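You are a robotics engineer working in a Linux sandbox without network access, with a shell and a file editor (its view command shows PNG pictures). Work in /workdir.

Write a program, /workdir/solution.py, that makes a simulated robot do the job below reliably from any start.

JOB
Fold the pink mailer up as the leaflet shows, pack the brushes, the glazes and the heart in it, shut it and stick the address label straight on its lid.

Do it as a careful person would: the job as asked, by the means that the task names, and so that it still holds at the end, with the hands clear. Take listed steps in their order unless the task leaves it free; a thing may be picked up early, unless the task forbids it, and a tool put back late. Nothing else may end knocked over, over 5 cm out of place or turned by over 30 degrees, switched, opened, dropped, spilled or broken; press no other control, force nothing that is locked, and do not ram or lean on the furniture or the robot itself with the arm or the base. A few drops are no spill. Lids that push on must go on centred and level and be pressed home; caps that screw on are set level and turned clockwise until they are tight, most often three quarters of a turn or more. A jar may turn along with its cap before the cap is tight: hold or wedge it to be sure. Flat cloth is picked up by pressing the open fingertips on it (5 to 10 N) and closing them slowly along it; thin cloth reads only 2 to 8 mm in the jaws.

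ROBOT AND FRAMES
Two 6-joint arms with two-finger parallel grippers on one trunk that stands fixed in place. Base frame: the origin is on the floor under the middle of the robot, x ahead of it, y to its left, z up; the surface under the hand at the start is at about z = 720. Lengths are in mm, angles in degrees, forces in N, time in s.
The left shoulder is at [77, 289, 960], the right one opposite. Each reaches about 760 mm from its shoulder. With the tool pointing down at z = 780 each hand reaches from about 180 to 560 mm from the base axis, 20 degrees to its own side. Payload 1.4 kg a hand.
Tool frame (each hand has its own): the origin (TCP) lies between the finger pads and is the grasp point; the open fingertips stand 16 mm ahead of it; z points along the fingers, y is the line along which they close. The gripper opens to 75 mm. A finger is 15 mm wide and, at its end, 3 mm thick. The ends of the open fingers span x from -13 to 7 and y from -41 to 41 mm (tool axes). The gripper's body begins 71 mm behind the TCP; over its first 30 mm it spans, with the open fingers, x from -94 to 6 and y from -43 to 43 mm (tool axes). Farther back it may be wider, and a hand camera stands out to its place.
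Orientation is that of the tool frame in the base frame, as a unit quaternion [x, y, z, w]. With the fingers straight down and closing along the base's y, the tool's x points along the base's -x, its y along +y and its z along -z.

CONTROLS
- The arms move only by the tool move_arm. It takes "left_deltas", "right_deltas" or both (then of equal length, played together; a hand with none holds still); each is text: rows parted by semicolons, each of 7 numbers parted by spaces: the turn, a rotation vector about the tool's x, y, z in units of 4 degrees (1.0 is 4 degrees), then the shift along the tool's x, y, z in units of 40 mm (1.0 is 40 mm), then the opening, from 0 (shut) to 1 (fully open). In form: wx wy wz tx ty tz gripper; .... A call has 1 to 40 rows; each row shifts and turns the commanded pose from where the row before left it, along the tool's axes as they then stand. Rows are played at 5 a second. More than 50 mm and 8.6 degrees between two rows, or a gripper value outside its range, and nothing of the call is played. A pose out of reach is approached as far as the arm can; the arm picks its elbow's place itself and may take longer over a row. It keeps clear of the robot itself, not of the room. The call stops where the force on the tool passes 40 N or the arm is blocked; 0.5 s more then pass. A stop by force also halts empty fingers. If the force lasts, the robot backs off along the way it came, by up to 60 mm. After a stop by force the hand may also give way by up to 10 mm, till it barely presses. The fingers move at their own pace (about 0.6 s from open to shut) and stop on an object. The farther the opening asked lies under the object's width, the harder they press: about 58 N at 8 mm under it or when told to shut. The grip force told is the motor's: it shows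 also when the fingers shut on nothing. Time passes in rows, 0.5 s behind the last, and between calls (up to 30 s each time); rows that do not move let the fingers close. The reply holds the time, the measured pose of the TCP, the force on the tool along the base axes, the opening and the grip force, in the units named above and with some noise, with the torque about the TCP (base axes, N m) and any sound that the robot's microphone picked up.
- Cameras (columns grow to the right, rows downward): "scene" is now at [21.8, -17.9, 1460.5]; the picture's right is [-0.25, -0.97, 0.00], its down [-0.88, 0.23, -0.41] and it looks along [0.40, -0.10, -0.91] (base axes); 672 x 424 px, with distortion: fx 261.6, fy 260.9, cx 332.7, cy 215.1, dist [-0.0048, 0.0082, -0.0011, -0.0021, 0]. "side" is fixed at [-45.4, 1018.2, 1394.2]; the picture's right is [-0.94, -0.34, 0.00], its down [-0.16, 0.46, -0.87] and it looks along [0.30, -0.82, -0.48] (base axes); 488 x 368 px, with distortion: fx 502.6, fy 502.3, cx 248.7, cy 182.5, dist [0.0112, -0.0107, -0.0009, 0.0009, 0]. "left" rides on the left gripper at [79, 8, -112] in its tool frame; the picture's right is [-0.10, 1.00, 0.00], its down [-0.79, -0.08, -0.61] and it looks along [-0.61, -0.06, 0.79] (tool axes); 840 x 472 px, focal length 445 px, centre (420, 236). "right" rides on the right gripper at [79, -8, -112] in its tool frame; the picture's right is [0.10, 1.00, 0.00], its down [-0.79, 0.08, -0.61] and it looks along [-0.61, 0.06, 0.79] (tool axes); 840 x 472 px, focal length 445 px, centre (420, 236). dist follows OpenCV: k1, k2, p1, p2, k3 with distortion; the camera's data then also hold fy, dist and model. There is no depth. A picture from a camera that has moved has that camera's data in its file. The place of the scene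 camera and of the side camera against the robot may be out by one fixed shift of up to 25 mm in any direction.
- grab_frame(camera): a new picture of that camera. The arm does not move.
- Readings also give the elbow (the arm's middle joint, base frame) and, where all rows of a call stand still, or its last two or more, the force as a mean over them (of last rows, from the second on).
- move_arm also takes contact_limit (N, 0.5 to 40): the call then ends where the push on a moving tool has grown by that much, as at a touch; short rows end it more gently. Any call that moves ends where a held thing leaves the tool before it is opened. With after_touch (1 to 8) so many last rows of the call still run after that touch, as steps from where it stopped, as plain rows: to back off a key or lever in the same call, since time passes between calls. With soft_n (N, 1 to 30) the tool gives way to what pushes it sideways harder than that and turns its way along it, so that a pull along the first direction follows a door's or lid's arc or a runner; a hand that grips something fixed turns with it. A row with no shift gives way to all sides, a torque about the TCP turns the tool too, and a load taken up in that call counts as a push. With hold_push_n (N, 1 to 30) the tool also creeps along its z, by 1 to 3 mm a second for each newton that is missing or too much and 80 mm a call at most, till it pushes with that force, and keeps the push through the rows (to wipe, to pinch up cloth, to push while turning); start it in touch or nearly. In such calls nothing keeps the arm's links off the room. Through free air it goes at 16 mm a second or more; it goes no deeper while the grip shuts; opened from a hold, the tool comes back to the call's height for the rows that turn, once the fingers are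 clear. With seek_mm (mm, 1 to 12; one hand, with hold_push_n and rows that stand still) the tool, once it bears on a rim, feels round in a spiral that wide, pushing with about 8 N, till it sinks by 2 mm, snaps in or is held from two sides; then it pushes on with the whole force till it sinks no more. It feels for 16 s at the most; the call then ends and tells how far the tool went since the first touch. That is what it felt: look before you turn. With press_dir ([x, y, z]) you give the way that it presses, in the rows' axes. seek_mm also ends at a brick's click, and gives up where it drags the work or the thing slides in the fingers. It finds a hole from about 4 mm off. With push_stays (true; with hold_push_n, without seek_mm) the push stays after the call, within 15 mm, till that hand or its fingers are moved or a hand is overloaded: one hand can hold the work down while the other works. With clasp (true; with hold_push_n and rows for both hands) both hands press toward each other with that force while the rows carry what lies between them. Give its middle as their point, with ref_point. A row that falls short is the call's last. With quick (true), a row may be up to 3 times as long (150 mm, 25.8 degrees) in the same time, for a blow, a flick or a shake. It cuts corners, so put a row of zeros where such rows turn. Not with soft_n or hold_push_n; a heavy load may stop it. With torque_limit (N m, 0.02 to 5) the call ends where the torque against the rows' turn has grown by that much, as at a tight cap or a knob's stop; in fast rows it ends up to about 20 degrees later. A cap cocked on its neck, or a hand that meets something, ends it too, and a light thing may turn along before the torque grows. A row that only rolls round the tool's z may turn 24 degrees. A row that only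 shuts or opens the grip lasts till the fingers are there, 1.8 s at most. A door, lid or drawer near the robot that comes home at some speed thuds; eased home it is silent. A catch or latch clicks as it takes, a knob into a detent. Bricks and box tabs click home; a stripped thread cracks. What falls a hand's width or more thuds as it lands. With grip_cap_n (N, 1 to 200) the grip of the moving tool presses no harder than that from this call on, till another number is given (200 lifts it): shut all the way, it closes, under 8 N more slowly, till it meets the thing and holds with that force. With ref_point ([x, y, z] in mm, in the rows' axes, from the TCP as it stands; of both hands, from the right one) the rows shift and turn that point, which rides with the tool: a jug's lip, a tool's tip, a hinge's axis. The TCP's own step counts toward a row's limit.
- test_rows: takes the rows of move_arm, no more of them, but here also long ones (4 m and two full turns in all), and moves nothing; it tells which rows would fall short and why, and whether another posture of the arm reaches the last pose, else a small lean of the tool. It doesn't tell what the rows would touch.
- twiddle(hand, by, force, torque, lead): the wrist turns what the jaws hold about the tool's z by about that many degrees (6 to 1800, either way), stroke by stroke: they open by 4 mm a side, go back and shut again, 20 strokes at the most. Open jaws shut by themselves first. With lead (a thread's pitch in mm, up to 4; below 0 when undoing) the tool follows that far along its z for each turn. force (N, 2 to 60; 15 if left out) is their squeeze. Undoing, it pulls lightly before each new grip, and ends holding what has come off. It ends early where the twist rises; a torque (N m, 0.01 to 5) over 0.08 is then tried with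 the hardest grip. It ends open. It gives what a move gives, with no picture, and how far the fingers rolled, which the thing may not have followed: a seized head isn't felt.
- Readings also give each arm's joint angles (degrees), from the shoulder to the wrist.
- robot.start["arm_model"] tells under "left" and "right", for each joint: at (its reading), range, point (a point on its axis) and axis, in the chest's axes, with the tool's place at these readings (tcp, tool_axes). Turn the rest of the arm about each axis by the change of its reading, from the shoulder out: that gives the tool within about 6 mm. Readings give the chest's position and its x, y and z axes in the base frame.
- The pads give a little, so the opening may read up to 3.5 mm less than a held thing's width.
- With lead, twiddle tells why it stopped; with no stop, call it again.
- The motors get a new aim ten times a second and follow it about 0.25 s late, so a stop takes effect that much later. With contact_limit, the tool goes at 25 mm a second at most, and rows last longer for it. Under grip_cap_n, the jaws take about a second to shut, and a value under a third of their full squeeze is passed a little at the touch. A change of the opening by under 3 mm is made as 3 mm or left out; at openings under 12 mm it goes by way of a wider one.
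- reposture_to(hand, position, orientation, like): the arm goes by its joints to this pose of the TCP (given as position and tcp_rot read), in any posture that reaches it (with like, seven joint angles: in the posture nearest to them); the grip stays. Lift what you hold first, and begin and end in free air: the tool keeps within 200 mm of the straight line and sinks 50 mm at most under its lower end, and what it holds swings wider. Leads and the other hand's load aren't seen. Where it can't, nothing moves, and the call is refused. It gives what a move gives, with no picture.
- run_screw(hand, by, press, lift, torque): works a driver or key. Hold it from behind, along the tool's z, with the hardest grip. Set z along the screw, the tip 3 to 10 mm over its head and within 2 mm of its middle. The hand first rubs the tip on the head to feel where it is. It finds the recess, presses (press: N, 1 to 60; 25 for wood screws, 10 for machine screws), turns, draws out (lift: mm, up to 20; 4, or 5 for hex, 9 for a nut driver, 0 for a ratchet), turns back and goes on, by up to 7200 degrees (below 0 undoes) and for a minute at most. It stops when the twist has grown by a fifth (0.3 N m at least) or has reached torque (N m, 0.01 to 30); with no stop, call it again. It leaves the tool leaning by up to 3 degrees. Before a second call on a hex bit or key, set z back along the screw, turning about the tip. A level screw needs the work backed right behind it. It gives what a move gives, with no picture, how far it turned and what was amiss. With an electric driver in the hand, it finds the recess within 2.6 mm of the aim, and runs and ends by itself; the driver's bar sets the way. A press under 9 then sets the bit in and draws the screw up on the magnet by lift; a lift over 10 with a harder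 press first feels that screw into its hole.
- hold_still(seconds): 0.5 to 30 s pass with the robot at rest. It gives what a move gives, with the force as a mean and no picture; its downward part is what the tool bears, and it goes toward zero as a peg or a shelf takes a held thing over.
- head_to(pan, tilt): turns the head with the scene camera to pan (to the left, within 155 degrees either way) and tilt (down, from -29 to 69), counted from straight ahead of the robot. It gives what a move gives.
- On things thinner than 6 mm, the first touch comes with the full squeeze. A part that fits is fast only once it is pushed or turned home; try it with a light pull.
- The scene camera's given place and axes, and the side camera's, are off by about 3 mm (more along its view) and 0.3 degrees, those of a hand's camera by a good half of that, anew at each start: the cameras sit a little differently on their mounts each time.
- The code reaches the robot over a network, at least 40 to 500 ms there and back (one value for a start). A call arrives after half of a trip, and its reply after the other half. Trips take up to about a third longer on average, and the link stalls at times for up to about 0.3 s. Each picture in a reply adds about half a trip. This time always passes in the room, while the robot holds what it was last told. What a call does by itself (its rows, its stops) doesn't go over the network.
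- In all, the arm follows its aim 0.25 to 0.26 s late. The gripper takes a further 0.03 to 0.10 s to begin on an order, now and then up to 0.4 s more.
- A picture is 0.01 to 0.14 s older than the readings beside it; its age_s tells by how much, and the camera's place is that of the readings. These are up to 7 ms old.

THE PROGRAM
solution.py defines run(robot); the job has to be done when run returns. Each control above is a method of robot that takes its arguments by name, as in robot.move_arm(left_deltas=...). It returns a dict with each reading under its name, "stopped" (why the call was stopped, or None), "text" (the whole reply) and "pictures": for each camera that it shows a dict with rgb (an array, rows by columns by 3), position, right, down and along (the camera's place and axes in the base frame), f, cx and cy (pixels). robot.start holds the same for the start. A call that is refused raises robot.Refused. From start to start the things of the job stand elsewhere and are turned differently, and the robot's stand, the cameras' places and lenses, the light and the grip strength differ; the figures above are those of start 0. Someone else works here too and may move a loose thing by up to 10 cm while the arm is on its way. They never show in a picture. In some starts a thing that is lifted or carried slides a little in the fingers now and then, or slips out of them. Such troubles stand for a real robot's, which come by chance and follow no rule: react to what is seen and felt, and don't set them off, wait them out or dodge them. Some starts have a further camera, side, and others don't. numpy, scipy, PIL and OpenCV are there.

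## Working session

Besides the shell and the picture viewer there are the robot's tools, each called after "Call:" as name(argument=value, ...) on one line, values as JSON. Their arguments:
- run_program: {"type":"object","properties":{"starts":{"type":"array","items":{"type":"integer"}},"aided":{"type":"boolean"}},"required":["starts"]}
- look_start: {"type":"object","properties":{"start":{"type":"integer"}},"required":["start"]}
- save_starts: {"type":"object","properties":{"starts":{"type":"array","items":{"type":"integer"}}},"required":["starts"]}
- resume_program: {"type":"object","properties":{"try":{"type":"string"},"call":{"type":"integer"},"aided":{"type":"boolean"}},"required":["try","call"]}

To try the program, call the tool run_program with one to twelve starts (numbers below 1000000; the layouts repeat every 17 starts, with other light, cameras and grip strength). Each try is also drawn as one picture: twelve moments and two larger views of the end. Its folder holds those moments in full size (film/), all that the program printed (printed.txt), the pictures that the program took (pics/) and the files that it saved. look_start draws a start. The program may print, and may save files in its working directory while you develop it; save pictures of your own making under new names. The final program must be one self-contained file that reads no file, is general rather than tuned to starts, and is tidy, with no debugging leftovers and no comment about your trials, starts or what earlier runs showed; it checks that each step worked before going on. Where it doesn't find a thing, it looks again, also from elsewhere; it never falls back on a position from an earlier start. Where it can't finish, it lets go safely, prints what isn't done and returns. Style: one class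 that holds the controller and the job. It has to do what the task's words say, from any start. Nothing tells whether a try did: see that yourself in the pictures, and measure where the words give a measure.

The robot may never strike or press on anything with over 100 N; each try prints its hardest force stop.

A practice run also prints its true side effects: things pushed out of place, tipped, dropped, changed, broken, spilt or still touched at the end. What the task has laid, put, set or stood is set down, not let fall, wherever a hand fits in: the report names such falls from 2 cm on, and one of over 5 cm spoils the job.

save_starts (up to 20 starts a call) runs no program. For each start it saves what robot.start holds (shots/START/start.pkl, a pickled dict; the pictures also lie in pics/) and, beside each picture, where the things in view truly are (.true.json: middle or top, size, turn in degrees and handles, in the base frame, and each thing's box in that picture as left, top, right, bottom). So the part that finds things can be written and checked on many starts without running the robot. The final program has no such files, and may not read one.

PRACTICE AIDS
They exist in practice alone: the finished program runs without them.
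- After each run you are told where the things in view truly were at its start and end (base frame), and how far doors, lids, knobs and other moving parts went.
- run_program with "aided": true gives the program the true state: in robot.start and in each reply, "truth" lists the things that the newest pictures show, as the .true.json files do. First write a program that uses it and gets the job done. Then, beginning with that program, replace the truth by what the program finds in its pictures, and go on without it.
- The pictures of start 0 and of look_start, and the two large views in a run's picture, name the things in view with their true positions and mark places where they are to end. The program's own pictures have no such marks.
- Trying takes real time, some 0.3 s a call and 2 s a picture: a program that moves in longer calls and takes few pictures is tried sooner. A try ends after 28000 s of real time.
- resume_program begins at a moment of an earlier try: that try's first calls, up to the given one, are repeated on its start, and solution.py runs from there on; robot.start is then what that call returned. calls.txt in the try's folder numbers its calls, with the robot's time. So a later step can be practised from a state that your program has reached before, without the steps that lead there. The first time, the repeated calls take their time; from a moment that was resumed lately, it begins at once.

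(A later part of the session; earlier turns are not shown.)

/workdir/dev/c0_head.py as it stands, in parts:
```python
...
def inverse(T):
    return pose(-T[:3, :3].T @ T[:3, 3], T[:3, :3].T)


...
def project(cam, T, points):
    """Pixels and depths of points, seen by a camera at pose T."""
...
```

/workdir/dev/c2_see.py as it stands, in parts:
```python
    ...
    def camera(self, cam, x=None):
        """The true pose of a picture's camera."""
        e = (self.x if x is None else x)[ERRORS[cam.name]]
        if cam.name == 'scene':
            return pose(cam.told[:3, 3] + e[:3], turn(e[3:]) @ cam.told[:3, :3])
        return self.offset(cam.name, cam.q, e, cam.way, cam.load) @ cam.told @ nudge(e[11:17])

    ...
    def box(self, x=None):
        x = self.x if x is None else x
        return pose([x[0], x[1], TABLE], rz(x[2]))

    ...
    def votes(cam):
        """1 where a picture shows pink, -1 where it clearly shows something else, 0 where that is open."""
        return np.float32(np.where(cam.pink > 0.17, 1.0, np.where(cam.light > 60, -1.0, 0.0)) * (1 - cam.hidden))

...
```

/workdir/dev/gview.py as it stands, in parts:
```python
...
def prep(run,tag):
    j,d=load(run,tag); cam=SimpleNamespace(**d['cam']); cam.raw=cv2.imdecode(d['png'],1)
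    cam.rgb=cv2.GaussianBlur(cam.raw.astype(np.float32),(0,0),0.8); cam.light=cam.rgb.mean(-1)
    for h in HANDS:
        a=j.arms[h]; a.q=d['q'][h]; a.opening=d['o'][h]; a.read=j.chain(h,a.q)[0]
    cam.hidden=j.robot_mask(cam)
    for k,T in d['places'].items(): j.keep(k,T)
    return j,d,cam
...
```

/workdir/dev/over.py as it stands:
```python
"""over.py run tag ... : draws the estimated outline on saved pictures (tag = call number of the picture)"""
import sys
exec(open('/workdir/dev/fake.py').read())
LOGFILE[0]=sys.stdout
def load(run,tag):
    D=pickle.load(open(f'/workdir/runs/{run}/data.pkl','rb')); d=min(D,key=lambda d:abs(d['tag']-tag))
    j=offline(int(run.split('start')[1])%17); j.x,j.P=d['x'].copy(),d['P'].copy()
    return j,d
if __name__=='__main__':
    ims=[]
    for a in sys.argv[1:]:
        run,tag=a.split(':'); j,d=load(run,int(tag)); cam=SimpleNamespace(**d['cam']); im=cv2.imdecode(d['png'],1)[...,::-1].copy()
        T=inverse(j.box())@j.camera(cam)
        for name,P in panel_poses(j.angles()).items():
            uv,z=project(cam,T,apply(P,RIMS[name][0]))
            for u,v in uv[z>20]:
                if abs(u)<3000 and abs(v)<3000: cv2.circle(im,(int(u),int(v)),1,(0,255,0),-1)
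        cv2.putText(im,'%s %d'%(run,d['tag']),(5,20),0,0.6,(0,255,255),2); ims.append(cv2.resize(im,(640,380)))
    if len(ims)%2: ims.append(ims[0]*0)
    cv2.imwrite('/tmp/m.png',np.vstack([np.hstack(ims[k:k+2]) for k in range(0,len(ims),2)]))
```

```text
truly, at the start (base frame, mm): pink mailer middle [225.0, 38.0, 721.0], turned -92.0 degrees; brushes middle [341.0, 430.0, 738.0], turned -91.0 degrees; pink mailer inside top [228.0, 38.0, 723.0], turned -92.0 degrees; glazes middle [266.0, 429.0, 739.0], turned -86.0 degrees; heart middle [191.0, 407.0, 738.0], turned -95.0 degrees; address label middle [285.0, -314.0, 795.0], turned -108.0 degrees; pink mailer back wall middle [315.0, 34.0, 721.0], turned to -0.0 degrees (shut 90.0, open 0.0); goods board middle [266.0, 429.0, 725.0], turned -89.0 degrees; pink mailer right back ear middle [308.0, -87.0, 721.0], turned to -0.0 degrees (shut 90.0, open 0.0); pink mailer lid middle [404.0, 30.0, 721.0], turned to 0.0 degrees (shut 90.0, open 0.0); pink mailer left back ear middle [319.0, 155.0, 721.0], turned to 0.0 degrees (shut 90.0, open 0.0); pink mailer right outer wall middle [219.0, -92.0, 721.0], turned to -0.0 degrees (shut 90.0, open 0.0); pink mailer front wall middle [134.0, 42.0, 721.0], turned to 0.0 degrees (shut 90.0, open 0.0); pink mailer left outer wall middle [230.0, 168.0, 721.0], turned to -0.0 degrees (shut 90.0, open 0.0); pink mailer right lid wing middle [400.0, -80.0, 721.0], turned to 0.0 degrees (shut 90.0, open 0.0); pink mailer right wall top middle [217.0, -126.0, 721.0], turned to 0.0 degrees (shut 90.0, open 0.0)
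truly, at the end (base frame, mm): pink mailer middle [417.0, -38.0, 721.0], turned -91.0 degrees; brushes middle [460.0, -37.0, 731.0], turned 89.0 degrees; pink mailer inside top [421.0, -39.0, 723.0], turned -91.0 degrees; glazes middle [432.0, -42.0, 732.0], turned 89.0 degrees; heart middle [395.0, -38.0, 731.0], turned 88.0 degrees; address label middle [421.0, -63.0, 784.0], turned -90.0 degrees; goods board middle [266.0, 429.0, 725.0], turned -89.0 degrees; label feeder middle [328.0, -328.0, 757.0], turned -108.0 degrees; pink mailer right wall top middle [414.0, -134.0, 784.0], turned to 92.8 degrees (shut 90.0, open 0.0); pink mailer right front ear middle [381.0, -133.0, 752.0], turned to 89.6 degrees (shut 90.0, open 0.0); pink mailer right outer wall middle [414.0, -137.0, 753.0], turned to 89.6 degrees (shut 90.0, open 0.0); pink mailer right inner wall middle [415.0, -130.0, 753.0], turned to 86.6 degrees (shut 90.0, open 0.0); pink mailer right lid wing middle [415.0, -125.0, 759.0], turned to 92.0 degrees (shut 90.0, open 0.0); pink mailer right back ear middle [447.0, -134.0, 751.0], turned to 89.6 degrees (shut 90.0, open 0.0)
truly, parts that move: pink mailer back wall turns from 90 (shut) to 0 (open) degrees: -0 at the start, -0.1 to 91.2 on the way, 91.1 at the end; pink mailer right back ear turns from 90 (shut) to 0 (open) degrees: -0 at the start, -0 to 172 on the way, 89.6 at the end; pink mailer lid turns from 90 (shut) to 0 (open) degrees: 0 at the start, -57.2 to 91.2 on the way, 91.1 at the end; pink mailer left back ear turns from 90 (shut) to 0 (open) degrees: 0 at the start, 0 to 172 on the way, 89.5 at the end; pink mailer right outer wall turns from 90 (shut) to 0 (open) degrees: -0 at the start, -0 to 90.5 on the way, 89.6 at the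 end; pink mailer front wall turns from 90 (shut) to 0 (open) degrees: 0 at the start, 0 to 139.3 on the way, 89.2 at the end; pink mailer left outer wall turns from 90 (shut) to 0 (open) degrees: -0 at the start, -0 to 92 on the way, 89.6 at the end; pink mailer right lid wing turns from 90 (shut) to 0 (open) degrees: 0 at the start, 0 to 154.7 on the way, 92 at the end
done (np.float64(2.2225810051359116), np.float64(0.49999999999999933))

start 127: the program ran to its end; ended at 1671 s after 628 calls; force stops 0; side effects: none; picture: runs/100_start127/film.png
truly, at the start (base frame, mm): pink mailer middle [375.0, -1.0, 721.0], turned -76.0 degrees; brushes middle [533.0, 399.0, 738.0], turned -58.0 degrees; pink mailer inside top [379.0, 0.0, 723.0], turned -76.0 degrees; glazes middle [471.0, 357.0, 739.0], turned -53.0 degrees; heart middle [419.0, 298.0, 738.0], turned -62.0 degrees; address label middle [413.0, -312.0, 795.0], turned -116.0 degrees; pink mailer front wall middle [288.0, -23.0, 721.0], turned to 0.0 degrees (shut 90.0, open 0.0); pink mailer right front ear middle [319.0, -140.0, 721.0], turned to -0.0 degrees (shut 90.0, open 0.0); pink mailer left front ear middle [259.0, 94.0, 721.0], turned to -0.0 degrees (shut 90.0, open 0.0); pink mailer right outer wall middle [408.0, -127.0, 721.0], turned to -0.0 degrees (shut 90.0, open 0.0); pink mailer left outer wall middle [343.0, 125.0, 721.0], turned to -0.0 degrees (shut 90.0, open 0.0); pink mailer right wall top middle [416.0, -160.0, 721.0], turned to -0.0 degrees (shut 90.0, open 0.0); pink mailer back wall middle [463.0, 22.0, 721.0], turned to -0.0 degrees (shut 90.0, open 0.0); pink mailer left wall top middle [334.0, 159.0, 721.0], turned to -0.0 degrees (shut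 90.0, open 0.0); pink mailer right inner wall middle [425.0, -194.0, 721.0], turned to 0.0 degrees (shut 90.0, open 0.0); pink mailer right back ear middle [492.0, -96.0, 721.0], turned to 0.0 degrees (shut 90.0, open 0.0)
truly, at the end (base frame, mm): pink mailer middle [416.0, -18.0, 721.0], turned -91.0 degrees; brushes middle [534.0, 400.0, 738.0], turned -58.0 degrees; pink mailer inside top [420.0, -18.0, 723.0], turned -91.0 degrees; glazes middle [472.0, 358.0, 739.0], turned -53.0 degrees; heart middle [421.0, 299.0, 738.0], turned -62.0 degrees; address label middle [413.0, -312.0, 795.0], turned -116.0 degrees; label feeder middle [453.0, -332.0, 757.0], turned -116.0 degrees; goods board middle [472.0, 358.0, 725.0], turned -56.0 degrees; pink mailer right wall top middle [414.0, -113.0, 785.0], turned to 90.3 degrees (shut 90.0, open 0.0); pink mailer right lid wing middle [485.0, -105.0, 846.0], turned to 93.3 degrees (shut 90.0, open 0.0); pink mailer right front ear middle [381.0, -112.0, 752.0], turned to 89.5 degrees (shut 90.0, open 0.0); pink mailer right outer wall middle [414.0, -116.0, 753.0], turned to 89.6 degrees (shut 90.0, open 0.0); pink mailer right inner wall middle [414.0, -109.0, 753.0], turned to 89.1 degrees (shut 90.0, open 0.0)
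truly, parts that move: pink mailer front wall turns from 90 (shut) to 0 (open) degrees: 0 at the start, 0 to 138.4 on the way, 89.5 at the end; pink mailer right front ear turns from 90 (shut) to 0 (open) degrees: -0 at the start, -5.4 to 161.6 on the way, 89.5 at the end; pink mailer left front ear turns from 90 (shut) to 0 (open) degrees: -0 at the start, -5.4 to 162.2 on the way, 89.5 at the end; pink mailer right outer wall turns from 90 (shut) to 0 (open) degrees: -0 at the start, -0.1 to 90.5 on the way, 89.6 at the end; pink mailer left outer wall turns from 90 (shut) to 0 (open) degrees: -0 at the start, -0.1 to 92 on the way, 89.6 at the end; pink mailer right wall top turns from 90 (shut) to 0 (open) degrees: -0 at the start, -0 to 90.9 on the way, 90.3 at the end; pink mailer back wall turns from 90 (shut) to 0 (open) degrees: -0 at the start, -0.2 to 91.2 on the way, 89.4 at the end; pink mailer left wall top turns from 90 (shut) to 0 (open) degrees: -0 at the start, -4 to 91.8 on the way, 91.6 at the end
FAILED bending the flap by 68 degrees did not work

start 128: the program ran to its end; ended at 1778 s after 724 calls; force stops 0; side effects: none; picture: runs/100_start128/film.png
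truly, at the start (base frame, mm): pink mailer middle [439.0, -50.0, 721.0], turned -110.0 degrees; brushes middle [416.0, 414.0, 738.0], turned 68.0 degrees; pink mailer inside top [443.0, -51.0, 723.0], turned -110.0 degrees; glazes middle [486.0, 389.0, 739.0], turned 73.0 degrees; heart middle [564.0, 382.0, 738.0], turned 64.0 degrees; address label middle [475.0, -467.0, 795.0], turned -83.0 degrees; pink mailer right front ear middle [314.0, -133.0, 721.0], turned to -0.0 degrees (shut 90.0, open 0.0); pink mailer right outer wall middle [394.0, -172.0, 721.0], turned to -0.0 degrees (shut 90.0, open 0.0); pink mailer front wall middle [355.0, -19.0, 721.0], turned to 0.0 degrees (shut 90.0, open 0.0); pink mailer right wall top middle [382.0, -205.0, 721.0], turned to -0.0 degrees (shut 90.0, open 0.0); pink mailer right inner wall middle [371.0, -237.0, 721.0], turned to 0.0 degrees (shut 90.0, open 0.0); pink mailer right back ear middle [481.0, -195.0, 721.0], turned to 0.0 degrees (shut 90.0, open 0.0); pink mailer back wall middle [524.0, -81.0, 721.0], turned to -0.0 degrees (shut 90.0, open 0.0); pink mailer left front ear middle [397.0, 94.0, 721.0], turned to -0.0 degrees (shut 90.0, open 0.0); pink mailer left outer wall middle [484.0, 72.0, 721.0], turned to -0.0 degrees (shut 90.0, open 0.0); pink mailer right lid wing middle [570.0, -216.0, 721.0], turned to 0.0 degrees (shut 90.0, open 0.0)
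truly, at the end (base frame, mm): pink mailer middle [416.0, -41.0, 721.0], turned -90.0 degrees; brushes middle [459.0, -37.0, 731.0], turned -90.0 degrees; pink mailer inside top [420.0, -41.0, 723.0], turned -90.0 degrees; glazes middle [432.0, -36.0, 732.0], turned -90.0 degrees; heart middle [394.0, -42.0, 731.0], turned 88.0 degrees; address label middle [418.0, -65.0, 784.0], turned -89.0 degrees; label feeder middle [519.0, -462.0, 757.0], turned -83.0 degrees; goods board middle [486.0, 389.0, 725.0], turned 70.0 degrees; pink mailer right wall top middle [417.0, -136.0, 784.0], turned to 92.1 degrees (shut 90.0, open 0.0); pink mailer right front ear middle [384.0, -136.0, 752.0], turned to 89.7 degrees (shut 90.0, open 0.0); pink mailer right outer wall middle [417.0, -140.0, 753.0], turned to 89.6 degrees (shut 90.0, open 0.0); pink mailer right inner wall middle [417.0, -132.0, 753.0], turned to 87.3 degrees (shut 90.0, open 0.0); pink mailer right lid wing middle [417.0, -127.0, 759.0], turned to 93.2 degrees (shut 90.0, open 0.0); pink mailer right back ear middle [449.0, -136.0, 751.0], turned to 89.9 degrees (shut 90.0, open 0.0)
truly, parts that move: pink mailer right front ear turns from 90 (shut) to 0 (open) degrees: -0 at the start, -4.6 to 161 on the way, 89.7 at the end; pink mailer right outer wall turns from 90 (shut) to 0 (open) degrees: -0 at the start, -0.1 to 90.4 on the way, 89.6 at the end; pink mailer front wall turns from 90 (shut) to 0 (open) degrees: 0 at the start, 0 to 137.9 on the way, 89.2 at the end; pink mailer right wall top turns from 90 (shut) to 0 (open) degrees: -0 at the start, -0.2 to 97.6 on the way, 92.1 at the end; pink mailer right inner wall turns from 90 (shut) to 0 (open) degrees: 0 at the start, 0 to 109.8 on the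 way, 87.3 at the end; pink mailer right back ear turns from 90 (shut) to 0 (open) degrees: 0 at the start, 0 to 172 on the way, 89.9 at the end; pink mailer back wall turns from 90 (shut) to 0 (open) degrees: -0 at the start, -0.1 to 91.2 on the way, 91.2 at the end; pink mailer left front ear turns from 90 (shut) to 0 (open) degrees: -0 at the start, -4.6 to 161.3 on the way, 89.5 at the end
done (np.float64(0.9802688551470717), np.float64(3.230255565535958e-16))
```

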